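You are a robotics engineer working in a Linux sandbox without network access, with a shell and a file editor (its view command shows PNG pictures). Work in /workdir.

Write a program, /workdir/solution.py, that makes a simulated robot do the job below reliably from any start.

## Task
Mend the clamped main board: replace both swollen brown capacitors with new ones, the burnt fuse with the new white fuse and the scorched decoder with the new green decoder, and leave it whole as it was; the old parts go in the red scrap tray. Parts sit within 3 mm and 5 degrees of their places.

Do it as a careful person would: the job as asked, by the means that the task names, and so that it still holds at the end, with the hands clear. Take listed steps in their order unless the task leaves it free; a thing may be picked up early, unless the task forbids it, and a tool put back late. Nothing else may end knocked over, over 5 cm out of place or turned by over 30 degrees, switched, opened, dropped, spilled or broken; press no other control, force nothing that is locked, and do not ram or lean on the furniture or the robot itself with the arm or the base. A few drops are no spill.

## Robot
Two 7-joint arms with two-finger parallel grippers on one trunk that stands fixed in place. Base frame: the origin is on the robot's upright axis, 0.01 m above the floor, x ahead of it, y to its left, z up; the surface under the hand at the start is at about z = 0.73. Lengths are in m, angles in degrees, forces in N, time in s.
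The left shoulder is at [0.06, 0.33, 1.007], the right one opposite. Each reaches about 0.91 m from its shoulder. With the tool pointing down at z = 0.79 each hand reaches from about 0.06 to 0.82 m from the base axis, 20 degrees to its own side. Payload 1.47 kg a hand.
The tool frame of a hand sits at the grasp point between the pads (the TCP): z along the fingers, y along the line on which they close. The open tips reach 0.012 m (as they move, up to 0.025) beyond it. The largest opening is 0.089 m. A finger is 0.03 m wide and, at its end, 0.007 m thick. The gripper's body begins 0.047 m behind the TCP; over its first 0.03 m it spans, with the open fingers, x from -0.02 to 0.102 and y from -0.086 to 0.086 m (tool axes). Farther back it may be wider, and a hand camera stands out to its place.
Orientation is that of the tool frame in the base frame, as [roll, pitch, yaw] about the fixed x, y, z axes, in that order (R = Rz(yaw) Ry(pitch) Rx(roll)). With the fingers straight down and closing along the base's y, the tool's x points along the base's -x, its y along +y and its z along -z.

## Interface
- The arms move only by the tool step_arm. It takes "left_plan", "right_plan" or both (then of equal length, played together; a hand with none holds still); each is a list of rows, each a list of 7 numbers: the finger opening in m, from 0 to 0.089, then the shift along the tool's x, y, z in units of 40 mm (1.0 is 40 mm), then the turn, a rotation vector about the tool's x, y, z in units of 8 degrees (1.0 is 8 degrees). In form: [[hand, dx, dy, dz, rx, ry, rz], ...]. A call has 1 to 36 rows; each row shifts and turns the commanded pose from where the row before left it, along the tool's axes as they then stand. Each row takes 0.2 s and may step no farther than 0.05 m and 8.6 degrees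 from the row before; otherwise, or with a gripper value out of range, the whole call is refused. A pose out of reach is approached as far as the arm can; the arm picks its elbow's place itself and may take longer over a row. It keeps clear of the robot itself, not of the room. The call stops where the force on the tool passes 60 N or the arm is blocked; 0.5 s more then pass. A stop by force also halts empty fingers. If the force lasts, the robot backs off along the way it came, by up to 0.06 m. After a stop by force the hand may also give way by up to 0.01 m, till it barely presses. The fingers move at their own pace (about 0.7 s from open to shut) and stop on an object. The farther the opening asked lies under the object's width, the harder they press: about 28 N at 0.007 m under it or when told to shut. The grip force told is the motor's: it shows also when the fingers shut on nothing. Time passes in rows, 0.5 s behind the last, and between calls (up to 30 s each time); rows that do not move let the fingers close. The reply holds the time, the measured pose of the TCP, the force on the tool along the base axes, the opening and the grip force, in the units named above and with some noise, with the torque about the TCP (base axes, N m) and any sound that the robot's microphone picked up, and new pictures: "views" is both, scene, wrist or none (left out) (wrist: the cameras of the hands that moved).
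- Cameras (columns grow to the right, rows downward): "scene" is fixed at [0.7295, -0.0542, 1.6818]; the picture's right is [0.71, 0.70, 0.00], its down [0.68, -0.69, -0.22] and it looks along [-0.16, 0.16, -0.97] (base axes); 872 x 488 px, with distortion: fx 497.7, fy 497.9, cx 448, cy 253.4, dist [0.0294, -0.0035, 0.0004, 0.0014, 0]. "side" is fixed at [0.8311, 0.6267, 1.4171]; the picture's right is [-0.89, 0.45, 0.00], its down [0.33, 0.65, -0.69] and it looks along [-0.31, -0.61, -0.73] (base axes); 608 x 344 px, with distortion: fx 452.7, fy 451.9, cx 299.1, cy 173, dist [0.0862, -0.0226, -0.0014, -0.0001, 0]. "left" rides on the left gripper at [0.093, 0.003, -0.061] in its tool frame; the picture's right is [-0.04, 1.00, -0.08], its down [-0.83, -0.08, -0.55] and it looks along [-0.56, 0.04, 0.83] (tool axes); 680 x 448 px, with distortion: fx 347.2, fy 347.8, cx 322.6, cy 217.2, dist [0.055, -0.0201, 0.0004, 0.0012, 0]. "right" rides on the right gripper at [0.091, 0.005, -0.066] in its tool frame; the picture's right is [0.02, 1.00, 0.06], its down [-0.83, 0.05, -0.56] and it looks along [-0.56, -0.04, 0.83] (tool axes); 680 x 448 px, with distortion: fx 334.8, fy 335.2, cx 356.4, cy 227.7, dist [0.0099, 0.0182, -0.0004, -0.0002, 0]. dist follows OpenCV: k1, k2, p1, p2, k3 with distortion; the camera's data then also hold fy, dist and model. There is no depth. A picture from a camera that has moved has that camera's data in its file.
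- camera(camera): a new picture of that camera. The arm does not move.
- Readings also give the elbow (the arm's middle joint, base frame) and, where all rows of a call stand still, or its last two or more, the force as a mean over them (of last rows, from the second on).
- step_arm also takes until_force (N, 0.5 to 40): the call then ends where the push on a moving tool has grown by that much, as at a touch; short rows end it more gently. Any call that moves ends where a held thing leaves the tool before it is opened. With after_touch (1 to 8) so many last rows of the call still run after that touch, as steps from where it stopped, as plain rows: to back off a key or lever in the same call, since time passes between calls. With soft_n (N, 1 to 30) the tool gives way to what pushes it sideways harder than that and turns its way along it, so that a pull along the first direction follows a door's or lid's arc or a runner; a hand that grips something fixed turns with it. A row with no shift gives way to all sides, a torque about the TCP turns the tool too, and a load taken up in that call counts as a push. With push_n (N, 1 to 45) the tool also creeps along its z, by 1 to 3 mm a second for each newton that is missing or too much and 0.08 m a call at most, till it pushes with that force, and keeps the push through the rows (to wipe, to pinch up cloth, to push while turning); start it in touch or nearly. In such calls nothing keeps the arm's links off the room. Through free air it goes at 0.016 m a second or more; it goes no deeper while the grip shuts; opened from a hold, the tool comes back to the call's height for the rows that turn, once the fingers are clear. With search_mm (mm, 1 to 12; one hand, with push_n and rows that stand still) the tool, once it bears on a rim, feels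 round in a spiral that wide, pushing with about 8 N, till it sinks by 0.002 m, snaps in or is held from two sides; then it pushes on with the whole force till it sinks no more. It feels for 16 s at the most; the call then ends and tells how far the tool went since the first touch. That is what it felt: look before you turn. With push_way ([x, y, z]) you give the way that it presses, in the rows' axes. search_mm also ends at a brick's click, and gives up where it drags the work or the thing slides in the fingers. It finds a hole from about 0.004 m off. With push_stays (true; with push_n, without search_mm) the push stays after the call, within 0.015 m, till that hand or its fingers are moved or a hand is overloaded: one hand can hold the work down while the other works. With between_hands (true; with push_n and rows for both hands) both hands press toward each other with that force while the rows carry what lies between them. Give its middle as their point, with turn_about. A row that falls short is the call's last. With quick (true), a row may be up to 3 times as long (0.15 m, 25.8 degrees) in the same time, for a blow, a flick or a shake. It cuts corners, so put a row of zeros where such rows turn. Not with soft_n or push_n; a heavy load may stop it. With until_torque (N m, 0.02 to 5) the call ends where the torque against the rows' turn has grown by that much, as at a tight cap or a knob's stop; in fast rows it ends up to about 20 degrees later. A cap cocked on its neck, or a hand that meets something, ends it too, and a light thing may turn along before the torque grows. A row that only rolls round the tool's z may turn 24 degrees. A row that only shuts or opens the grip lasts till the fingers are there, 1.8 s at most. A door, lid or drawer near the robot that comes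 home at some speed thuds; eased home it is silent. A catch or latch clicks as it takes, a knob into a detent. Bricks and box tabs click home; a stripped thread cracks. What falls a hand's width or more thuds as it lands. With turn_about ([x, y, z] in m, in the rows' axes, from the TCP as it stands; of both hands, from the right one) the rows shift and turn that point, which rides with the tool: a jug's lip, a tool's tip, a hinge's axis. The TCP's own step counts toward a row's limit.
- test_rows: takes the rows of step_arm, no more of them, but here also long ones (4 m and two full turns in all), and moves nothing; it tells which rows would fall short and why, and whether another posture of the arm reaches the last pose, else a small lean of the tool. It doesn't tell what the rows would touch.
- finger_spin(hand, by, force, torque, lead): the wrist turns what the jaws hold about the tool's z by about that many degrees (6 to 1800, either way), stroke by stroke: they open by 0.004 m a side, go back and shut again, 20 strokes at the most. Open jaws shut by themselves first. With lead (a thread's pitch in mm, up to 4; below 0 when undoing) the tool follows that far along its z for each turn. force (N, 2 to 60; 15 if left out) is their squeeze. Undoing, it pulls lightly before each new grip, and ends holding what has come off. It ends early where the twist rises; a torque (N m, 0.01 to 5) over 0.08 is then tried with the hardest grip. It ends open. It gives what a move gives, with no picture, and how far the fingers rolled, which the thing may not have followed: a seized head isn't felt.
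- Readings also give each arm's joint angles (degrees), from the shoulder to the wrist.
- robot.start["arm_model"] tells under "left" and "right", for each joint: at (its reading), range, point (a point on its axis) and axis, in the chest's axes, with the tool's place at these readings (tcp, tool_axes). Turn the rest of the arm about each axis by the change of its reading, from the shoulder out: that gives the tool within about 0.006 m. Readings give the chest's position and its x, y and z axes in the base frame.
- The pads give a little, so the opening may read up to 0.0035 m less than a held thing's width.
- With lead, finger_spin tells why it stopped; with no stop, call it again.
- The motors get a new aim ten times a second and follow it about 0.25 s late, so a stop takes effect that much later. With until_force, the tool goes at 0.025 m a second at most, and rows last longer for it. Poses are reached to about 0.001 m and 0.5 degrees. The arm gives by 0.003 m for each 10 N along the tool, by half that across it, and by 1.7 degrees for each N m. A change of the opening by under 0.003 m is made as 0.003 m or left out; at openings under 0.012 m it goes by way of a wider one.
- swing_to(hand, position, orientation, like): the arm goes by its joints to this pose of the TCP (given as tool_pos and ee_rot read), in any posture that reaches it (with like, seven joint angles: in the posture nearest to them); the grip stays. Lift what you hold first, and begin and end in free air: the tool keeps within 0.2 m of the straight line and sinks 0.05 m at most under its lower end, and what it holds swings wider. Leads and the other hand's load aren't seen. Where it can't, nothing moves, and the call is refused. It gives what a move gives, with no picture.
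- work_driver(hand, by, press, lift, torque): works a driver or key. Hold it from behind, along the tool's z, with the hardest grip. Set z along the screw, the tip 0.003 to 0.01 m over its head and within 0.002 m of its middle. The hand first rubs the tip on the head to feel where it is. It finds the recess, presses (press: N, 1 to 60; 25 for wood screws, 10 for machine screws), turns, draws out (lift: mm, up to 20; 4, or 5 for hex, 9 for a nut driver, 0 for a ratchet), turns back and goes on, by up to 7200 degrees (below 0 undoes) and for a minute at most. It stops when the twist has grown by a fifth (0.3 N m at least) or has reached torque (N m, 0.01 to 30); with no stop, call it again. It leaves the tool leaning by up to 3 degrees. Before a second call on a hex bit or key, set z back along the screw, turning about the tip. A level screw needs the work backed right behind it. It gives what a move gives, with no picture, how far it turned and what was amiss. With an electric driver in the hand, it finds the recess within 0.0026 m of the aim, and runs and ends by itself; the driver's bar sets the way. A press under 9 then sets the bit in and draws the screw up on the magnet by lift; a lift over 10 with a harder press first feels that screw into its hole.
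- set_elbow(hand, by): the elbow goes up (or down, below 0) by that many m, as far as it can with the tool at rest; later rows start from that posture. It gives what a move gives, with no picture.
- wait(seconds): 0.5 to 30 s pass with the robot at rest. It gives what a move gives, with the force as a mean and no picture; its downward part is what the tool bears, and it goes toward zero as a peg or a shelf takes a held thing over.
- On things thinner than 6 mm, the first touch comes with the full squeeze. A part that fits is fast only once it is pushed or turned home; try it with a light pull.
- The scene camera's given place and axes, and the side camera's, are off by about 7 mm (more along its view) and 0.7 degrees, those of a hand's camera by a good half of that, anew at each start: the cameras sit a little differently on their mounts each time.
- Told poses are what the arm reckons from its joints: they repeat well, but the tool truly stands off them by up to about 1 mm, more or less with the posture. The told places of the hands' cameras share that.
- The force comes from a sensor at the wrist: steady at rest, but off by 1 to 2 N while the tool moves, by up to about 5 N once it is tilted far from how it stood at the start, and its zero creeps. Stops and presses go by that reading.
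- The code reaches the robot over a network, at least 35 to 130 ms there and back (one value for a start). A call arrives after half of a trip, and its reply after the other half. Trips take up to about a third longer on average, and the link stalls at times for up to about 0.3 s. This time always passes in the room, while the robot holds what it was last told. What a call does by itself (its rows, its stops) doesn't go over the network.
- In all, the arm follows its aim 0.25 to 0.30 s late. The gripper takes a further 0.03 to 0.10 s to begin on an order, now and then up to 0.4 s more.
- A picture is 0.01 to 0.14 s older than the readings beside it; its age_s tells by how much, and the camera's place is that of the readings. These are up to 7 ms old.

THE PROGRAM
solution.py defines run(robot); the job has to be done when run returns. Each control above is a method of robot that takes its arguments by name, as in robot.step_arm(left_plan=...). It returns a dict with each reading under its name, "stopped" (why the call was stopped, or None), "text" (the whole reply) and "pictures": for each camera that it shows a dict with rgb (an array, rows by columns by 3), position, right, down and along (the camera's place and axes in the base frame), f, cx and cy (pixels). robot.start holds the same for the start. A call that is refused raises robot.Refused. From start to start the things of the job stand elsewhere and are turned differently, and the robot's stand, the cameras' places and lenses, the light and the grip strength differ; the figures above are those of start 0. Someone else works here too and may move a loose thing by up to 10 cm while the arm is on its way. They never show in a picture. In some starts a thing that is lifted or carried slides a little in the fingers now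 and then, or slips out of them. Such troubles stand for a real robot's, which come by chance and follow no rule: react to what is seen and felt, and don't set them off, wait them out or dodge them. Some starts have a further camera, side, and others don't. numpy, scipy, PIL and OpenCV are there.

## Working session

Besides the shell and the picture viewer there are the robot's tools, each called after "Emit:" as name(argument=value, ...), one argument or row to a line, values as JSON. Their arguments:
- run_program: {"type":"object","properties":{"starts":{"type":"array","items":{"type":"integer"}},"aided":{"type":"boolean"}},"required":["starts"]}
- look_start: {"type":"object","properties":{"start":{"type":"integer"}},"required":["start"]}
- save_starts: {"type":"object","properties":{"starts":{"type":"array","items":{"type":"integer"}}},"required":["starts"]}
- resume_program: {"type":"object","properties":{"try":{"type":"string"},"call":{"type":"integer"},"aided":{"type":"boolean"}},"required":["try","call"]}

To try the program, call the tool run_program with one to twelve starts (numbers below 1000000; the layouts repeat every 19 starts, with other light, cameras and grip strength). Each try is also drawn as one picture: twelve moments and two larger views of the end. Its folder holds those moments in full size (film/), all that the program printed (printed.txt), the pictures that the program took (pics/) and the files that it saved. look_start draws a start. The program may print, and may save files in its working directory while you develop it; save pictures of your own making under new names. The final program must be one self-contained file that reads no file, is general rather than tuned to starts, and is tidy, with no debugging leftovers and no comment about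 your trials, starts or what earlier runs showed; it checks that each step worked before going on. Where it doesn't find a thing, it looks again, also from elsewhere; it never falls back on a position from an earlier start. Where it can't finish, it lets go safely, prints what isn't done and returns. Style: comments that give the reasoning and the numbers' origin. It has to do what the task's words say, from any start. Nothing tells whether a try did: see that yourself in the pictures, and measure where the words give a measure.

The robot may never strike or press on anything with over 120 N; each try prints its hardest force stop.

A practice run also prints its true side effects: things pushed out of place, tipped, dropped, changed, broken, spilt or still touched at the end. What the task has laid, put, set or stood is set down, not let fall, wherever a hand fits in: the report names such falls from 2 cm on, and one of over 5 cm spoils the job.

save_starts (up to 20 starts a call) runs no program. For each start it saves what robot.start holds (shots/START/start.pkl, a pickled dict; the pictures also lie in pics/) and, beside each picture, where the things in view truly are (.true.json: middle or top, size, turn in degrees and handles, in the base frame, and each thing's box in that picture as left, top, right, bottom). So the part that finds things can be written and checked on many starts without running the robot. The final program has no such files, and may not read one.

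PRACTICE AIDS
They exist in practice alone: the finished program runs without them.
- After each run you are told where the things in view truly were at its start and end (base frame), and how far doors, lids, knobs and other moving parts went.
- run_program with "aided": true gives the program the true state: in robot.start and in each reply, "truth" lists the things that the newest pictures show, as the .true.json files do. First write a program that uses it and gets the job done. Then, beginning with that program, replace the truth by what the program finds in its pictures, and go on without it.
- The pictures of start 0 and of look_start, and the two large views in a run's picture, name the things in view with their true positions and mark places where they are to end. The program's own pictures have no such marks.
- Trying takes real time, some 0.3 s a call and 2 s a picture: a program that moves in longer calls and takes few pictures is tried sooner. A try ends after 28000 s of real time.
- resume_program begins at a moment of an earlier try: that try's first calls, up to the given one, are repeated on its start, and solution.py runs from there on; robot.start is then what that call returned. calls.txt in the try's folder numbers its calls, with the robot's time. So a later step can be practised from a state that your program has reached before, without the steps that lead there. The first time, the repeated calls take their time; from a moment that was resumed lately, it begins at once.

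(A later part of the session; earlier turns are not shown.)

Emit:
run_program(
  starts=[179,180,181,182,183,184,185,186,187,188,189,190],
)

```text
start 179: the program ran to its end; ended at 844 s after 575 calls; force stops 0; side effects: none; picture: runs/049_start179/film.png
truly, at the start (base frame, m): clamped main board middle [0.646, -0.008, 0.761], turned -80.0 degrees; new blue capacitor middle [0.778, 0.298, 0.746], turned -39.0 degrees; new blue capacitor middle [0.716, 0.169, 0.753], turned 139.0 degrees; new white fuse middle [0.556, 0.326, 0.746], turned -64.0 degrees; new green decoder middle [0.551, 0.102, 0.747], turned -10.0 degrees; tin shield cover middle [0.67, -0.049, 0.783], turned -80.0 degrees; swollen brown capacitor middle [0.609, 0.047, 0.785], turned -80.0 degrees; swollen brown capacitor middle [0.662, 0.057, 0.785], turned -80.0 degrees; burnt fuse middle [0.611, -0.013, 0.776], turned -80.0 degrees; red scrap tray top [0.677, -0.196, 0.747], turned -89.0 degrees; red scrap tray middle [0.677, -0.196, 0.758], turned -89.0 degrees; slate work mat middle [0.649, 0.032, 0.745], turned -89.0 degrees
truly, at the end (base frame, m): clamped main board middle [0.645, -0.008, 0.761], turned -80.0 degrees; new blue capacitor middle [0.609, 0.048, 0.785], turned -79.0 degrees; new blue capacitor middle [0.662, 0.057, 0.785], turned -79.0 degrees; new white fuse middle [0.61, -0.012, 0.775], turned -80.0 degrees; new green decoder middle [0.67, -0.049, 0.781], turned -80.0 degrees; tin shield cover middle [0.67, -0.049, 0.783], turned -80.0 degrees; swollen brown capacitor middle [0.699, -0.233, 0.758], turned -116.0 degrees; swollen brown capacitor middle [0.664, -0.179, 0.758], turned -133.0 degrees; burnt fuse middle [0.663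, -0.232, 0.75], turned -180.0 degrees; scorched decoder middle [0.664, -0.223, 0.761], turned -19.0 degrees; red scrap tray top [0.677, -0.196, 0.747], turned -89.0 degrees; blue cloth middle [0.636, -0.479, 0.757], its own corners [[0.767, -0.525, 0.736], [0.72, -0.451, 0.736], [0.571, -0.418, 0.736], [0.507, -0.563, 0.758]], 28% lying open; red scrap tray middle [0.677, -0.196, 0.758], turned -89.0 degrees
The board is mended.

start 180: the program ran to its end; ended at 1343 s after 915 calls; force stops 0; side effects: none; picture: runs/049_start180/film.png
truly, at the start (base frame, m): clamped main board middle [0.639, 0.013, 0.758], turned -106.0 degrees; new blue capacitor middle [0.804, 0.285, 0.742], turned 97.0 degrees; new blue capacitor middle [0.736, 0.165, 0.75], turned -102.0 degrees; new white fuse middle [0.617, 0.268, 0.742], turned -137.0 degrees; new green decoder middle [0.593, 0.224, 0.743], turned 170.0 degrees; tin shield cover middle [0.644, -0.037, 0.782], turned -106.0 degrees; swollen brown capacitor middle [0.631, 0.083, 0.783], turned -106.0 degrees; swollen brown capacitor middle [0.685, 0.067, 0.783], turned -106.0 degrees; burnt fuse middle [0.604, 0.025, 0.773], turned -106.0 degrees; red scrap tray top [0.642, -0.209, 0.743], turned -97.0 degrees; red scrap tray middle [0.642, -0.209, 0.752], turned -97.0 degrees; slate work mat middle [0.646, 0.032, 0.741], turned -97.0 degrees
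truly, at the end (base frame, m): clamped main board middle [0.639, 0.013, 0.758], turned -106.0 degrees; new blue capacitor middle [0.63, 0.083, 0.783], turned -105.0 degrees; new blue capacitor middle [0.685, 0.068, 0.783], turned -106.0 degrees; new white fuse middle [0.604, 0.026, 0.774], turned 74.0 degrees; new green decoder middle [0.643, -0.037, 0.779], turned -105.0 degrees; tin shield cover middle [0.643, -0.037, 0.782], turned -106.0 degrees; swollen brown capacitor middle [0.623, -0.252, 0.754], turned -84.0 degrees; swollen brown capacitor middle [0.655, -0.231, 0.754], turned -148.0 degrees; burnt fuse middle [0.633, -0.188, 0.746], turned -86.0 degrees; scorched decoder middle [0.673, -0.192, 0.747], turned -118.0 degrees; red scrap tray top [0.642, -0.209, 0.743], turned -97.0 degrees; blue cloth middle [0.562, -0.473, 0.752], its own corners [[0.685, -0.536, 0.732], [0.649, -0.456, 0.732], [0.506, -0.403, 0.732], [0.422, -0.537, 0.753]], 28% lying open; red scrap tray middle [0.642, -0.209, 0.752], turned -97.0 degrees
Trouble: the new capacitor has slipped away
Trouble: the scrap tray was not found again
Trouble: the scrap tray was not found again
Trouble: the scrap tray was not found again
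Trouble: the scrap tray was not found again
Trouble: the scrap tray was not found again
Trouble: the scrap tray was not found again
Trouble: the scrap tray was not found again
Trouble: the scrap tray was not found again
Trouble: the scrap tray was not found again
Trouble: the scrap tray was not found again
Trouble: the right hand missed the new fuse
Trouble: the scrap tray was not found again
Trouble: the scrap tray was not found again
Trouble: the scrap tray was not found again
Trouble: the scrap tray was not found again
Trouble: the scrap tray was not found again
Trouble: the scrap tray was not found again
Trouble: the scrap tray was not found again
Trouble: the scrap tray was not found again
Trouble: the scrap tray was not found again
Trouble: the scrap tray was not found again
Not done: scrapping the burnt fuse; scrapping the scorched decoder

start 181: the program ran to its end; ended at 1349 s after 899 calls; force stops 0; side effects: none; picture: runs/049_start181/film.png
truly, at the start (base frame, m): clamped main board middle [0.67, 0.0, 0.766], turned -89.0 degrees; new blue capacitor middle [0.8, 0.006, 0.75], turned 88.0 degrees; new blue capacitor middle [0.729, 0.159, 0.758], turned -175.0 degrees; new white fuse middle [0.777, 0.303, 0.75], turned 101.0 degrees; new green decoder middle [0.629, 0.237, 0.751], turned 62.0 degrees; tin shield cover middle [0.688, -0.046, 0.79], turned -89.0 degrees; swollen brown capacitor middle [0.641, 0.064, 0.791], turned -89.0 degrees; swollen brown capacitor middle [0.697, 0.065, 0.791], turned -89.0 degrees; burnt fuse middle [0.632, 0.001, 0.781], turned -89.0 degrees; red scrap tray top [0.675, -0.238, 0.752], turned -96.0 degrees; red scrap tray middle [0.675, -0.238, 0.762], turned -96.0 degrees; slate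 work mat middle [0.675, 0.002, 0.749], turned -96.0 degrees; blue cloth middle [0.6, -0.504, 0.76], its own corners [[0.724, -0.565, 0.74], [0.687, -0.486, 0.74], [0.543, -0.435, 0.74], [0.462, -0.571, 0.762]], 28% lying open
truly, at the end (base frame, m): clamped main board middle [0.67, 0.0, 0.766], turned -89.0 degrees; new blue capacitor middle [0.698, 0.065, 0.791], turned -89.0 degrees; new blue capacitor middle [0.641, 0.064, 0.791], turned -89.0 degrees; new white fuse middle [0.633, 0.002, 0.781], turned 91.0 degrees; new green decoder middle [0.688, -0.046, 0.787], turned -89.0 degrees; tin shield cover middle [0.688, -0.046, 0.79], turned -89.0 degrees; swollen brown capacitor middle [0.666, -0.261, 0.762], turned -99.0 degrees; swollen brown capacitor middle [0.68, -0.237, 0.762], turned -79.0 degrees; burnt fuse middle [0.661, -0.2, 0.755], turned -169.0 degrees; scorched decoder middle [0.718, -0.207, 0.755], turned -100.0 degrees; red scrap tray top [0.676, -0.238, 0.752], turned -96.0 degrees; blue cloth middle [0.6, -0.504, 0.76], its own corners [[0.724, -0.565, 0.74], [0.687, -0.486, 0.74], [0.543, -0.435, 0.74], [0.462, -0.571, 0.762]], 28% lying open; red scrap tray middle [0.676, -0.238, 0.762], turned -96.0 degrees
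Trouble: the swollen capacitor did not come out
Trouble: there is no room to put the swollen capacitor down
Trouble: the new decoder has slipped away
The board is mended.

start 182: the program ran to its end; ended at 933 s after 601 calls; force stops 0; side effects: none; picture: runs/049_start182/film.png
truly, at the start (base frame, m): clamped main board middle [0.643, 0.049, 0.766], turned -84.0 degrees; new blue capacitor middle [0.709, 0.207, 0.758], turned -172.0 degrees; new blue capacitor middle [0.737, 0.073, 0.758], turned 139.0 degrees; new white fuse middle [0.633, 0.348, 0.75], turned -54.0 degrees; new green decoder middle [0.538, 0.032, 0.749], turned 136.0 degrees; tin shield cover middle [0.665, 0.004, 0.79], turned -84.0 degrees; swollen brown capacitor middle [0.61, 0.111, 0.791], turned -84.0 degrees; swollen brown capacitor middle [0.666, 0.116, 0.791], turned -84.0 degrees; burnt fuse middle [0.606, 0.048, 0.781], turned -84.0 degrees; red scrap tray top [0.679, -0.177, 0.752], turned -88.0 degrees; red scrap tray middle [0.679, -0.177, 0.762], turned -88.0 degrees; slate work mat middle [0.647, 0.061, 0.749], turned -88.0 degrees
truly, at the end (base frame, m): clamped main board middle [0.643, 0.05, 0.766], turned -85.0 degrees; new blue capacitor middle [0.609, 0.111, 0.791], turned -84.0 degrees; new blue capacitor middle [0.666, 0.117, 0.792], turned -85.0 degrees; new white fuse middle [0.605, 0.048, 0.781], turned -85.0 degrees; new green decoder middle [0.665, 0.005, 0.787], turned -85.0 degrees; tin shield cover middle [0.665, 0.005, 0.79], turned -85.0 degrees; swollen brown capacitor middle [0.685, -0.132, 0.762], turned 75.0 degrees; swollen brown capacitor middle [0.655, -0.17, 0.762], turned -118.0 degrees; burnt fuse middle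 [0.698, -0.198, 0.755], turned -101.0 degrees; scorched decoder middle [0.674, -0.204, 0.756], turned -85.0 degrees; red scrap tray top [0.679, -0.177, 0.752], turned -88.0 degrees; blue cloth middle [0.667, -0.453, 0.76], its own corners [[0.8, -0.49, 0.74], [0.749, -0.419, 0.74], [0.597, -0.396, 0.74], [0.543, -0.545, 0.762]], 28% lying open; red scrap tray middle [0.679, -0.177, 0.762], turned -88.0 degrees
The board is mended.

start 183: the program ran to its end; ended at 804 s after 550 calls; force stops 0; side effects: none; picture: runs/049_start183/film.png
truly, at the start (base frame, m): clamped main board middle [0.616, -0.043, 0.765], turned -86.0 degrees; new blue capacitor middle [0.736, -0.135, 0.757], turned 101.0 degrees; new blue capacitor middle [0.71, 0.089, 0.757], turned -169.0 degrees; new white fuse middle [0.733, 0.238, 0.742], turned -167.0 degrees; new green decoder middle [0.492, 0.122, 0.743], turned 168.0 degrees; tin shield cover middle [0.636, -0.087, 0.787], turned -86.0 degrees; swollen brown capacitor middle [0.586, 0.017, 0.789], turned -86.0 degrees; swollen brown capacitor middle [0.64, 0.02, 0.789], turned -86.0 degrees; burnt fuse middle [0.581, -0.044, 0.78], turned -86.0 degrees; red scrap tray top [0.677, -0.29, 0.751], turned -86.0 degrees; slate work mat middle [0.639, -0.062, 0.748], turned -86.0 degrees; red scrap tray middle [0.677, -0.29, 0.761], turned -86.0 degrees
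truly, at the end (base frame, m): clamped main board middle [0.616, -0.043, 0.765], turned -86.0 degrees; new blue capacitor middle [0.64, 0.021, 0.79], turned -86.0 degrees; new blue capacitor middle [0.586, 0.017, 0.789], turned -86.0 degrees; new white fuse middle [0.58, -0.043, 0.78], turned 94.0 degrees; new green decoder middle [0.636, -0.087, 0.785], turned -86.0 degrees; tin shield cover middle [0.636, -0.087, 0.787], turned -86.0 degrees; swollen brown capacitor middle [0.662, -0.315, 0.768], turned -86.0 degrees; swollen brown capacitor middle [0.678, -0.29, 0.768], turned -86.0 degrees; burnt fuse middle [0.657, -0.263, 0.754], turned -146.0 degrees; scorched decoder middle [0.7, -0.25, 0.755], turned -86.0 degrees; red scrap tray top [0.677, -0.29, 0.751], turned -86.0 degrees; red scrap tray middle [0.677, -0.29, 0.761], turned -86.0 degrees; blue cloth middle [0.649, -0.573, 0.76], its own corners [[0.781, -0.613, 0.74], [0.731, -0.541, 0.74], [0.581, -0.515, 0.74], [0.523, -0.662, 0.761]], 28% lying open
The board is mended.

start 184: the program ran to its end; ended at 1078 s after 679 calls; force stops 0; side effects: none; picture: runs/049_start184/film.png
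truly, at the start (base frame, m): clamped main board middle [0.603, -0.03, 0.764], turned -85.0 degrees; new blue capacitor middle [0.732, -0.025, 0.749], turned -3.0 degrees; new blue capacitor middle [0.735, 0.241, 0.749], turned 58.0 degrees; new white fuse middle [0.573, 0.216, 0.749], turned -166.0 degrees; new green decoder middle [0.546, 0.146, 0.75], turned -126.0 degrees; tin shield cover middle [0.624, -0.075, 0.788], turned -85.0 degrees; swollen brown capacitor middle [0.571, 0.032, 0.789], turned -85.0 degrees; swollen brown capacitor middle [0.627, 0.037, 0.789], turned -85.0 degrees; burnt fuse middle [0.566, -0.031, 0.78], turned -85.0 degrees; red scrap tray top [0.632, -0.276, 0.75], turned -90.0 degrees; slate work mat middle [0.607, -0.036, 0.747], turned -90.0 degrees
truly, at the end (base frame, m): clamped main board middle [0.603, -0.03, 0.764], turned -85.0 degrees; new blue capacitor middle [0.627, 0.037, 0.789], turned -85.0 degrees; new blue capacitor middle [0.57, 0.032, 0.789], turned -85.0 degrees; new white fuse middle [0.566, -0.03, 0.78], turned -85.0 degrees; new green decoder middle [0.624, -0.075, 0.786], turned -85.0 degrees; tin shield cover middle [0.624, -0.075, 0.788], turned -85.0 degrees; swollen brown capacitor middle [0.638, -0.299, 0.761], turned -103.0 degrees; swollen brown capacitor middle [0.654, -0.275, 0.761], turned -76.0 degrees; burnt fuse middle [0.593, -0.263, 0.753], turned -41.0 degrees; scorched decoder middle [0.627, -0.25, 0.754], turned -59.0 degrees; red scrap tray top [0.632, -0.276, 0.75], turned -90.0 degrees; blue cloth middle [0.583, -0.547, 0.759], its own corners [[0.713, -0.596, 0.739], [0.668, -0.52, 0.739], [0.519, -0.484, 0.739], [0.452, -0.628, 0.76]], 28% lying open; red scrap tray middle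 [0.632, -0.276, 0.76], turned -90.0 degrees
The board is mended.

start 185: the program ran to its end; ended at 1091 s after 700 calls; force stops 0; side effects: none; picture: runs/049_start185/film.png
truly, at the start (base frame, m): clamped main board middle [0.606, 0.003, 0.764], turned -90.0 degrees; new blue capacitor middle [0.723, 0.043, 0.748], turned -144.0 degrees; new blue capacitor middle [0.717, 0.107, 0.748], turned -89.0 degrees; new white fuse middle [0.542, 0.214, 0.748], turned 148.0 degrees; new green decoder middle [0.471, 0.036, 0.746], turned 8.0 degrees; tin shield cover middle [0.623, -0.044, 0.787], turned -90.0 degrees; swollen brown capacitor middle [0.579, 0.067, 0.789], turned -90.0 degrees; swollen brown capacitor middle [0.636, 0.067, 0.789], turned -90.0 degrees; burnt fuse middle [0.569, 0.005, 0.779], turned -90.0 degrees; red scrap tray top [0.604, -0.255, 0.749], turned -91.0 degrees; slate work mat middle [0.584, -0.015, 0.747], turned -91.0 degrees; red scrap tray middle [0.604, -0.255, 0.759], turned -91.0 degrees
truly, at the end (base frame, m): clamped main board middle [0.606, 0.003, 0.764], turned -90.0 degrees; new blue capacitor middle [0.579, 0.068, 0.789], turned -90.0 degrees; new blue capacitor middle [0.636, 0.067, 0.789], turned -90.0 degrees; new white fuse middle [0.569, 0.006, 0.779], turned 90.0 degrees; new green decoder middle [0.623, -0.044, 0.785], turned -90.0 degrees; tin shield cover middle [0.623, -0.044, 0.787], turned -90.0 degrees; swollen brown capacitor middle [0.622, -0.297, 0.76], turned -123.0 degrees; swollen brown capacitor middle [0.586, -0.233, 0.76], turned -144.0 degrees; burnt fuse middle [0.621, -0.256, 0.752], turned -110.0 degrees; scorched decoder middle [0.58, -0.288, 0.753],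 turned -62.0 degrees; red scrap tray top [0.604, -0.255, 0.749], turned -91.0 degrees; blue cloth middle [0.549, -0.525, 0.758], its own corners [[0.678, -0.577, 0.738], [0.634, -0.501, 0.738], [0.487, -0.461, 0.738], [0.417, -0.603, 0.759]], 28% lying open; red scrap tray middle [0.604, -0.255, 0.759], turned -91.0 degrees
The board is mended.

start 186: the program ran to its end; ended at 1008 s after 663 calls; force stops 0; side effects: none; picture: runs/049_start186/film.png
truly, at the start (base frame, m): clamped main board middle [0.583, 0.027, 0.775], turned -93.0 degrees; new blue capacitor middle [0.716, -0.054, 0.759], turned 1.0 degrees; new blue capacitor middle [0.713, 0.046, 0.759], turned -109.0 degrees; new white fuse middle [0.558, 0.344, 0.759], turned -77.0 degrees; new green decoder middle [0.47, 0.222, 0.756], turned 38.0 degrees; tin shield cover middle [0.599, -0.022, 0.799], turned -93.0 degrees; swollen brown capacitor middle [0.558, 0.095, 0.801], turned -93.0 degrees; swollen brown capacitor middle [0.616, 0.092, 0.801], turned -93.0 degrees; burnt fuse middle [0.545, 0.031, 0.791], turned -93.0 degrees; red scrap tray top [0.607, -0.182, 0.76], turned -92.0 degrees; red scrap tray middle [0.607, -0.182, 0.769], turned -92.0 degrees; slate work mat middle [0.591, 0.064, 0.758], turned -92.0 degrees
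truly, at the end (base frame, m): clamped main board middle [0.583, 0.028, 0.775], turned -93.0 degrees; new blue capacitor middle [0.616, 0.092, 0.801], turned -92.0 degrees; new blue capacitor middle [0.558, 0.095, 0.801], turned -93.0 degrees; new white fuse middle [0.545, 0.032, 0.791], turned -93.0 degrees; new green decoder middle [0.599, -0.021, 0.797], turned -93.0 degrees; tin shield cover middle [0.599, -0.021, 0.799], turned -93.0 degrees; swollen brown capacitor middle [0.611, -0.173, 0.771], turned -121.0 degrees; swollen brown capacitor middle [0.578, -0.182, 0.771], turned 37.0 degrees; burnt fuse middle [0.617, -0.213, 0.763], turned -93.0 degrees; scorched decoder middle [0.613, -0.216, 0.775], turned -93.0 degrees; red scrap tray top [0.607, -0.182, 0.76], turned -92.0 degrees; blue cloth middle [0.568, -0.452, 0.769], its own corners [[0.698, -0.5, 0.749], [0.653, -0.424, 0.749], [0.504, -0.389, 0.749], [0.438, -0.533, 0.77]], 28% lying open; red scrap tray middle [0.607, -0.182, 0.769], turned -92.0 degrees
The board is mended.

start 187: the program ran to its end; ended at 1083 s after 734 calls; force stops 1, the hardest at 60 N; side effects: none; picture: runs/049_start187/film.png
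truly, at the start (base frame, m): clamped main board middle [0.57, -0.094, 0.775], turned -95.0 degrees; new blue capacitor middle [0.573, 0.071, 0.767], turned 173.0 degrees; new blue capacitor middle [0.724, 0.2, 0.759], turned 64.0 degrees; new white fuse middle [0.54, 0.206, 0.759], turned -148.0 degrees; new green decoder middle [0.484, 0.118, 0.76], turned 87.0 degrees; tin shield cover middle [0.583, -0.144, 0.799], turned -95.0 degrees; swollen brown capacitor middle [0.547, -0.026, 0.8], turned -95.0 degrees; swollen brown capacitor middle [0.605, -0.031, 0.8], turned -95.0 degrees; burnt fuse middle [0.532, -0.089, 0.791], turned -95.0 degrees; red scrap tray top [0.6, -0.299, 0.76], turned -90.0 degrees; red scrap tray middle [0.6, -0.299, 0.771], turned -90.0 degrees; slate work mat middle [0.577, -0.054, 0.757], turned -90.0 degrees
truly, at the end (base frame, m): clamped main board middle [0.57, -0.094, 0.775], turned -95.0 degrees; new blue capacitor middle [0.605, -0.031, 0.8], turned -95.0 degrees; new blue capacitor middle [0.547, -0.026, 0.8], turned -95.0 degrees; new white fuse middle [0.532, -0.089, 0.791], turned -95.0 degrees; new green decoder middle [0.583, -0.143, 0.797], turned -94.0 degrees; tin shield cover middle [0.583, -0.143, 0.799], turned -94.0 degrees; swollen brown capacitor middle [0.639, -0.265, 0.771], turned 165.0 degrees; swollen brown capacitor middle [0.617, -0.319, 0.771], turned -135.0 degrees; burnt fuse middle [0.553, -0.265, 0.763], turned -98.0 degrees; scorched decoder middle [0.607, -0.276, 0.764], turned -80.0 degrees; red scrap tray top [0.6, -0.299, 0.76], turned -90.0 degrees; blue cloth middle [0.542, -0.552, 0.769], its own corners [[0.672, -0.602, 0.749], [0.628, -0.526, 0.749], [0.479, -0.488, 0.749], [0.41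, -0.631, 0.77]], 28% lying open; red scrap tray middle [0.6, -0.299, 0.771], turned -90.0 degrees
The board is mended.

start 188: the program ran to its end; ended at 999 s after 638 calls; force stops 0; side effects: none; picture: runs/049_start188/film.png
truly, at the start (base frame, m): clamped main board middle [0.616, -0.162, 0.771], turned -92.0 degrees; new blue capacitor middle [0.651, -0.038, 0.763], turned 84.0 degrees; new blue capacitor middle [0.778, 0.006, 0.755], turned -168.0 degrees; new white fuse middle [0.72, 0.166, 0.755], turned -33.0 degrees; new green decoder middle [0.491, 0.01, 0.748], turned 56.0 degrees; tin shield cover middle [0.632, -0.21, 0.795], turned -92.0 degrees; swollen brown capacitor middle [0.591, -0.095, 0.796], turned -92.0 degrees; swollen brown capacitor middle [0.648, -0.097, 0.796], turned -92.0 degrees; burnt fuse middle [0.578, -0.158, 0.787], turned -92.0 degrees; red scrap tray top [0.627, -0.365, 0.757], turned -94.0 degrees; red scrap tray middle [0.627, -0.365, 0.767], turned -94.0 degrees; slate work mat middle [0.619, -0.121, 0.754], turned -94.0 degrees; blue cloth middle [0.56, -0.628, 0.765], its own corners [[0.686, -0.686, 0.745], [0.646, -0.608, 0.745], [0.5, -0.561, 0.745], [0.423, -0.7, 0.766]], 28% lying open
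truly, at the end (base frame, m): clamped main board middle [0.615, -0.161, 0.771], turned -92.0 degrees; new blue capacitor middle [0.647, -0.096, 0.796], turned -92.0 degrees; new blue capacitor middle [0.59, -0.094, 0.796], turned -92.0 degrees; new white fuse middle [0.578, -0.157, 0.787], turned -92.0 degrees; new green decoder middle [0.632, -0.209, 0.793], turned -92.0 degrees; tin shield cover middle [0.632, -0.209, 0.795], turned -92.0 degrees; swollen brown capacitor middle [0.661, -0.343, 0.768], turned -93.0 degrees; swollen brown capacitor middle [0.608, -0.367, 0.768], turned -75.0 degrees; burnt fuse middle [0.643, -0.393, 0.76], turned -132.0 degrees; scorched decoder middle [0.596, -0.334, 0.761], turned -84.0 degrees; red scrap tray top [0.627, -0.365, 0.757], turned -94.0 degrees; red scrap tray middle [0.627, -0.365, 0.767], turned -94.0 degrees; blue cloth middle [0.56, -0.628, 0.765], its own corners [[0.686, -0.686, 0.745], [0.646, -0.608, 0.745], [0.5, -0.561, 0.745], [0.423, -0.7, 0.766]], 28% lying open; slate work mat middle [0.619, -0.121, 0.754], turned -94.0 degrees
The board is mended.

start 189: the program ran to its end; ended at 1258 s after 809 calls; force stops 0; side effects: none; picture: runs/049_start189/film.png
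truly, at the start (base frame, m): clamped main board middle [0.644, 0.017, 0.763], turned -86.0 degrees; new blue capacitor middle [0.634, 0.28, 0.755], turned 76.0 degrees; new blue capacitor middle [0.736, 0.137, 0.755], turned 131.0 degrees; new white fuse middle [0.594, 0.267, 0.748], turned -119.0 degrees; new green decoder middle [0.5, 0.223, 0.741], turned 100.0 degrees; tin shield cover middle [0.665, -0.028, 0.786], turned -86.0 degrees; swollen brown capacitor middle [0.613, 0.078, 0.787], turned -86.0 degrees; swollen brown capacitor middle [0.668, 0.082, 0.787], turned -86.0 degrees; burnt fuse middle [0.608, 0.016, 0.778], turned -86.0 degrees; red scrap tray top [0.705, -0.213, 0.749], turned -83.0 degrees; slate work mat middle [0.654, 0.017, 0.746], turned -83.0 degrees; red scrap tray middle [0.705, -0.213, 0.759], turned -83.0 degrees
truly, at the end (base frame, m): clamped main board middle [0.644, 0.017, 0.763], turned -85.0 degrees; new blue capacitor middle [0.667, 0.083, 0.787], turned -85.0 degrees; new blue capacitor middle [0.612, 0.078, 0.787], turned -86.0 degrees; new white fuse middle [0.607, 0.017, 0.778], turned -85.0 degrees; new green decoder middle [0.664, -0.027, 0.784], turned -84.0 degrees; tin shield cover middle [0.664, -0.027, 0.786], turned -85.0 degrees; swollen brown capacitor middle [0.709, -0.208, 0.759], turned -111.0 degrees; swollen brown capacitor middle [0.676, -0.24, 0.759], turned 67.0 degrees; burnt fuse middle [0.692, -0.253, 0.752], turned -93.0 degrees; scorched decoder middle [0.72, -0.245, 0.753], turned -81.0 degrees; red scrap tray top [0.705, -0.212, 0.749], turned -83.0 degrees; blue cloth middle [0.69, -0.493, 0.758], its own corners [[0.824, -0.527, 0.738], [0.771, -0.457, 0.738], [0.619, -0.438, 0.738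], [0.569, -0.589, 0.759]], 28% lying open; red scrap tray middle [0.705, -0.212, 0.759], turned -83.0 degrees
Trouble: the scrap tray was not found again
Trouble: the scrap tray was not found again
Trouble: the scrap tray was not found again
Trouble: the scrap tray was not found again
Trouble: the scrap tray was not found again
Trouble: the scrap tray was not found again
Trouble: the scrap tray was not found again
Trouble: the scrap tray was not found again
Trouble: the scrap tray was not found again
Trouble: the scrap tray was not found again
Not done: scrapping the scorched decoder

start 190: the program ran to its end; ended at 996 s after 651 calls; force stops 0; side effects: none; picture: runs/049_start190/film.png
truly, at the start (base frame, m): clamped main board middle [0.653, 0.088, 0.756], turned -84.0 degrees; new blue capacitor middle [0.732, 0.257, 0.74], turned 87.0 degrees; new blue capacitor middle [0.761, 0.203, 0.74], turned -45.0 degrees; new white fuse middle [0.562, 0.364, 0.741], turned 135.0 degrees; new green decoder middle [0.526, 0.212, 0.741], turned 167.0 degrees; tin shield cover middle [0.675, 0.045, 0.779], turned -84.0 degrees; swollen brown capacitor middle [0.62, 0.148, 0.78], turned -84.0 degrees; swollen brown capacitor middle [0.675, 0.154, 0.78], turned -84.0 degrees; burnt fuse middle [0.617, 0.086, 0.771], turned -84.0 degrees; red scrap tray top [0.691, -0.164, 0.742], turned -83.0 degrees; slate work mat middle [0.638, 0.065, 0.739], turned -83.0 degrees
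truly, at the end (base frame, m): clamped main board middle [0.653, 0.088, 0.756], turned -84.0 degrees; new blue capacitor middle [0.619, 0.148, 0.78], turned -83.0 degrees; new blue capacitor middle [0.674, 0.154, 0.78], turned -83.0 degrees; new white fuse middle [0.616, 0.087, 0.771], turned 96.0 degrees; new green decoder middle [0.674, 0.045, 0.777], turned -83.0 degrees; tin shield cover middle [0.674, 0.045, 0.779], turned -84.0 degrees; swollen brown capacitor middle [0.698, -0.187, 0.752], turned -79.0 degrees; swollen brown capacitor middle [0.693, -0.164, 0.759], turned -123.0 degrees; burnt fuse middle [0.646, -0.122, 0.744], turned -141.0 degrees; scorched decoder middle [0.692, -0.125, 0.745], turned -82.0 degrees; red scrap tray top [0.691, -0.164, 0.742], turned -83.0 degrees; blue cloth middle [0.662, -0.448, 0.751], its own corners [[0.796, -0.481, 0.731], [0.743, -0.411, 0.731], [0.591, -0.392, 0.731], [0.541, -0.543, 0.752]], 28% lying open
The board is mended.
```

```bash
cd /workdir && for r in 049_start180 049_start189; do ls runs/$r/pics | grep png | tr '\n' ' '; echo; done; cat dev/rr.py; cat dev/ed.py; sed -n 1,60p dev/log.py
```

```text
000_left.png 000_right.png 000_scene.png 000_side.png 004_scene.png 006_left.png 010_left.png 014_left.png 019_left.png 024_left.png 027_left.png 030_left.png 035_right.png 038_right.png 043_right.png 048_right.png 051_right.png 054_right.png 057_right.png 059_right.png 066_left.png 076_right.png 104_right.png 106_right.png 109_right.png 115_left.png 124_right.png 150_right.png 153_right.png 155_right.png 161_left.png 163_left.png 166_left.png 171_left.png 191_left.png 193_left.png 196_left.png 202_right.png 214_right.png 218_right.png 219_left.png 233_left.png 235_left.png 237_left.png 242_left.png 261_left.png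 263_left.png 270_right.png 282_right.png 285_right.png 286_left.png 302_left.png 308_left.png 309_right.png 336_right.png 341_left.png 343_left.png 348_right.png 358_right.png 361_right.png 362_left.png 376_left.png 381_left.png 382_right.png 405_right.png 407_right.png 412_left.png 421_right.png 445_right.png 447_right.png 452_left.png 455_left.png 461_right.png 463_right.png 465_right.png 467_right.png 472_left.png 475_left.png 478_right.png 481_right.png 483_right.png 485_right.png 487_right.png 493_left.png 496_left.png 499_right.png 502_right.png 504_right.png 506_right.png 508_right.png 513_left.png 517_left.png 520_right.png 523_right.png 525_right.png 527_right.png 529_right.png 534_left.png 537_left.png 540_right.png 543_right.png 546_right.png 548_right.png 550_right.png 555_left.png 558_left.png 561_right.png 564_right.png 566_right.png 568_right.png 570_right.png 575_left.png 579_left.png 582_right.png 585_right.png 587_right.png 589_right.png 591_right.png 596_left.png 599_left.png 602_right.png 605_right.png 607_right.png 609_right.png 611_right.png 617_left.png 620_left.png 623_right.png 626_right.png 628_right.png 630_right.png 632_right.png 635_right.png 639_left.png 643_left.png 650_right.png 666_left.png 668_left.png 673_left.png 688_left.png 693_left.png 694_right.png 712_right.png 714_right.png 719_left.png 727_right.png 756_right.png 758_right.png 760_right.png 763_right.png 765_right.png 768_right.png 770_right.png 773_right.png 775_right.png 778_right.png 781_right.png 784_right.png 786_right.png 789_right.png 791_right.png 794_right.png 796_right.png 799_right.png 801_right.png 804_right.png 806_right.png 811_left.png 819_right.png 841_right.png 843_right.png 846_right.png 851_left.png 853_left.png 858_left.png 868_left.png 871_left.png 872_right.png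 886_right.png 891_right.png 892_left.png 905_right.png 907_right.png 911_right.png 920_right.png 925_right.png 926_left.png 948_right.png 949_left.png 
000_left.png 000_right.png 000_scene.png 000_side.png 004_scene.png 006_left.png 010_left.png 013_left.png 018_left.png 023_left.png 026_left.png 029_left.png 034_right.png 037_right.png 042_right.png 048_right.png 052_right.png 054_right.png 057_right.png 059_right.png 066_left.png 076_right.png 104_right.png 106_right.png 109_right.png 115_left.png 124_right.png 152_right.png 154_right.png 160_left.png 162_left.png 167_left.png 178_left.png 181_left.png 182_right.png 198_right.png 203_right.png 204_left.png 229_right.png 234_left.png 236_left.png 240_right.png 245_right.png 264_right.png 266_right.png 272_right.png 284_right.png 287_right.png 288_left.png 301_left.png 306_left.png 307_right.png 336_right.png 338_right.png 343_left.png 352_right.png 378_right.png 380_right.png 385_left.png 387_left.png 389_left.png 393_left.png 413_left.png 416_left.png 422_right.png 435_right.png 440_right.png 441_left.png 460_right.png 463_right.png 468_left.png 476_right.png 501_right.png 503_right.png 508_left.png 517_right.png 540_right.png 542_right.png 547_right.png 550_right.png 553_right.png 555_right.png 557_right.png 559_right.png 564_right.png 567_right.png 570_right.png 573_right.png 575_right.png 577_right.png 579_right.png 584_right.png 587_right.png 589_right.png 592_right.png 594_right.png 596_right.png 598_right.png 604_right.png 607_right.png 609_right.png 612_right.png 614_right.png 616_right.png 618_right.png 623_right.png 626_right.png 629_right.png 632_right.png 634_right.png 636_right.png 638_right.png 643_right.png 646_right.png 648_right.png 651_right.png 653_right.png 655_right.png 657_right.png 663_right.png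 666_right.png 668_right.png 671_right.png 673_right.png 675_right.png 677_right.png 682_right.png 685_right.png 687_right.png 690_right.png 693_right.png 695_right.png 697_right.png 702_right.png 705_right.png 707_right.png 710_right.png 712_right.png 714_right.png 716_right.png 719_right.png 723_left.png 725_left.png 730_left.png 740_left.png 743_left.png 744_right.png 759_right.png 767_right.png 768_left.png 793_right.png 794_left.png 796_right.png 797_left.png 824_right.png 826_right.png 831_right.png 840_right.png 848_right.png 849_left.png 
from off import *
import json
KINDS={k.name:k for k in(CAPACITOR,OLD_CAPACITOR,DECODER,OLD_DECODER,FUSE,OLD_FUSE,COVER)}; KINDS[None]=None
class Run:
    def __init__(s,name):
        s.R=R=sorted(glob.glob('/workdir/runs/'+name+'*'))[0]+'/'
        s.start,s.rec,pr=pickle.load(open(R+'rec.pkl','rb'))
        for p in s.start['pictures'].values(): p['rgb']=np.zeros((4,4,3))
        s.Refused=Exception; s.J=Repair(s); s.B=s.J.bench; s.log=open(R+'log.txt').read().split('\n')
        s.ns=sorted(s.rec); s.fs=[f for f in sorted(glob.glob(R+'pics/*.png'),key=lambda f:int(f.split('/')[-1].split('_')[0])) if not f.split('/')[-1].startswith('000')]
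        for n,im,h in zip(('board_print','cover_print'),pr,((.074,.044),COVER.size[:2]/2-2*MM)):
            p=Print.__new__(Print); p.points=grid(pose(),*h,Print.STEP); p.image=np.float32(im); setattr(s.B,n,p)
    def camera(s,camera):
        f=s.fs[s.ns.index(s.n)]; p=json.load(open(f[:-3]+'json')); p['rgb']=cv2.imread(f)[:,:,::-1]; s.raw=p['rgb']; return dict(pictures={camera:p})
    def state(s,n):
        st=s.rec[n]; s.n=n
        for a,d in zip(s.J.arms,st['arms']): a.__dict__.update(d); a.load=KINDS[d['load']]
        s.B.__dict__.update(st['bench']); s.B.loose=[(KINDS[e[0]],*e[1:]) for e in st['loose']]
        for x,h in zip(s.B.seats,st['holds']): x.holds=KINDS[h]
    def V(s,n):
        s.state(n); h=s.fs[s.ns.index(n)][:-4].split('_')[-1]; s.arm=None if h=='scene' else s.J.arms[h=='right']; v=s.J.look(s.arm); v.raw=s.raw; return v
    def cams(s,line,before=0,after=0):
        c=[(i,int(l.split()[0])) for i,l in enumerate(s.log) if ' camera ' in l and l[0]!='#']
        return ([n for i,n in c if i<line][-before:] if before else [])+[n for i,n in c if i>=line][:after]
def zoom(v,center,r=40,S=4,hulls=(),dots=()):
    c=np.int32(v.project(center)); M=np.array([[S,0,-(c[0]-r)*S],[0,S,-(c[1]-r)*S]],float)
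    im=cv2.warpAffine(np.ascontiguousarray(v.raw),M,(2*r*S,2*r*S),flags=cv2.INTER_CUBIC); P=lambda p:(v.project(p)-(c-r))*S
    for h in hulls: cv2.polylines(im,[cv2.convexHull(np.int32(P(h)*16))],True,(255,0,0),1,cv2.LINE_AA,4)
    for d in dots: cv2.circle(im,tuple(np.int32(P(d)).tolist()),2,(255,0,0),-1)
    return im
def parthulls(kind,t,k):
    b=-kind.size[2]/2/MM
    return [apply(t,kind.body*k)]+[apply(t,block((x-a/2,-c/2,b-5.1),(x+a/2,c/2,b))*k) for x,a,c in kind.prongs]
e=lambda t:((t[:3,3]*1000).round(1),Rotation.from_matrix(t[:3,:3]).as_euler('xyz',degrees=True).round(1))
import re
def sub(f,a,b,n=1):
    f='/workdir/src/'+f+'.py' if '/' not in f else f; s=open(f).read(); assert a in s,(f,a[:60]); open(f,'w').write(s.replace(a,b) if n==0 else s.replace(a,b,n))
def method(f,name,text,nth=0):
    """replace a def (with its indentation) by text"""
    f='/workdir/src/'+f+'.py'; s=open(f).read(); m=list(re.finditer(r'^( *)def %s\('%name,s,re.M))[nth]; ind=len(m.group(1))
    e=re.compile(r'\n+(?= {0,%d}\S)'%ind).search(s,m.end()); end=e.start() if e else len(s.rstrip('\n'))
    open(f,'w').write(s[:m.start()]+text.strip('\n')+s[end:] if text else s[:m.start()]+s[end:].lstrip('\n'))


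import pickle, time as _time, traceback as _tb
class Logged:
    def __init__(s,robot):
        s.r=robot; s.start=robot.start; s.Refused=robot.Refused; s.n=0; s.f=open('log.txt','w'); s.t0=_time.time(); s.rec=[]; s.truth={}
    def slim(s,r):
        r=dict(r); r['pictures']={c:dict(p,rgb=None) for c,p in (r.get('pictures') or {}).items()}; return r
    def state(s):
        j=s.job; b=j.bench; nm=lambda k:k and k.name
        return dict(arms=[dict(at=a.at,aim=a.aim,width=a.width,grip=a.grip,joints=a.joints,load=nm(a.load),held=a.held,level=getattr(a,'level',None),eye_correction=a.eye_correction) for a in j.arms],
            bench=dict(board=b.board.copy(),k=b.k,mat=b.mat,tray=b.tray,tray_size=b.tray_size),loose=[(nm(e[0]),*e[1:]) for e in b.loose],holds=[nm(x.holds) for x in b.seats])
    def note(s,*a): print('#',*a,file=s.f); s.f.flush()
    def __getattr__(s,name):
        def call(**k):
            try: r=getattr(s.r,name)(**k)
            except s.Refused as e: s.note('REFUSED',name,e); s.note(k); raise
            s.n+=1
            if name=='camera': s.rec.append((s.n,s.state()))
            h=k.get('hand') or ('left' if 'left_plan' in k else 'right')
            if 'time' in r and h+'_tool_pos' in r:
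                o=' '.join('%s=%s'%(a[:6],b) for a,b in k.items() if a not in('left_plan','right_plan','position','orientation','like','hand','push_way'))
                st=(r['stopped'] or '').replace('the force on the tool changed by as much as was asked','TOUCH').split('; the commanded')[0]
                print(s.n,r['time'],name[:2],h[0].upper(),len(k.get(h+'_plan',[])),o,np.array(r[h+'_tool_pos'])*1000,'F',np.array(r[h+'_force']),'w',round(r[h+'_grip_width']*1000,1),*([np.int32(r[h+'_joint angles'])] if name=='swing_to' else []),st,r.get('heard') or '',file=s.f)
                if 'approached' in r['text']: s.note('SHORT',r['text'].split('arm can:')[1].split('\n')[0][:200],np.int32(r[h+'_joint angles']))
            else: print(s.n,name,k.get('camera') or r['text'],file=s.f)
            s.f.flush(); s.last=r
            return r
        return call
def _show(v):
    if isinstance(v,np.ndarray) and v.shape==(4,4): return 'T(%s %s)'%(v[:3,3]*1000,Rotation.from_matrix(v[:3,:3]).as_euler('xyz',degrees=True).round())
    if isinstance(v,np.ndarray): return str(v*(1000 if v.shape==(3,) else 1)) if v.size<13 else '.'
    if isinstance(v,(tuple,list)): return '('+' '.join(_show(a) for a in v)+')' if len(v)<9 else '.'
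    if isinstance(v,(float,np.floating)): return '%.3g'%v
    if isinstance(v,Grip): return 'Grip(%s %.1f c%.1f)'%(_show(v.t),v.width*1000,v.cost)
    if isinstance(v,Seat): return 'seat:'+v.new.name.split()[-1]
    return getattr(v,'name',None) or (str(v) if isinstance(v,(int,bool,str,np.bool_,type(None))) else '.')
_run=run
def run(robot):
    import warnings; warnings.simplefilter('ignore')
    np.set_printoptions(precision=1,suppress=True,linewidth=220,formatter={'float':lambda v:'%.1f'%v,'int':str})
    if 'STATE' in globals():
        for n in('left','right'): robot.start['pictures'][n]=robot.camera(camera=n)['pictures'][n]
        robot.start.update({k:v for k,v in robot.wait(seconds=.5).items() if k!='pictures'}); robot.start['arm_model']=STATE[0]
    L=Logged(robot); G=globals()
    def wrap(f,name,args=True):
        def g(*a,**k):
            t0=_time.process_time()
            if name in('remove','uncover','fit_new','scrap','set_aside','hand_over','inspect','set_in','press_home','let_go','pick_up','survey','drag'): L.note('>>',name,_show(a[1:]))
            try: r=f(*a,**k)
            except Failed as e:
                if not hasattr(e,'told'): e.told=1; L.note('FAILED in',name,e); L.fails=L.__dict__.get('fails',0)+1
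                if L.fails>MAXFAIL: raise RuntimeError('too many failures')
                raise
            if name=='fit': L.note('  fit',[f.name for f in _tb.extract_stack(limit=8) if f.name not in('refine','g')][-1],r[0],'%.2f'%r[1])
            elif name in('measure_offered',): L.note(name,_show(a[1].held))
            elif name=='sight': L.note(name,'held',_show(a[1].held),'off',_show(inverse(a[0].bench.seated(a[2]))@a[1].at@a[1].held))
            elif name in('register','calibrate','survey'): L.note(name,_show(a[0].bench.board),'%.4f'%a[0].bench.k,*([_show(a[0].bench.mat),_show(a[0].bench.tray)] if name=='survey' else []))
            elif r is not None or name=='examine': L.note(name,'->',_show(r),'%.1fs'%(_time.process_time()-t0))
            return r
```

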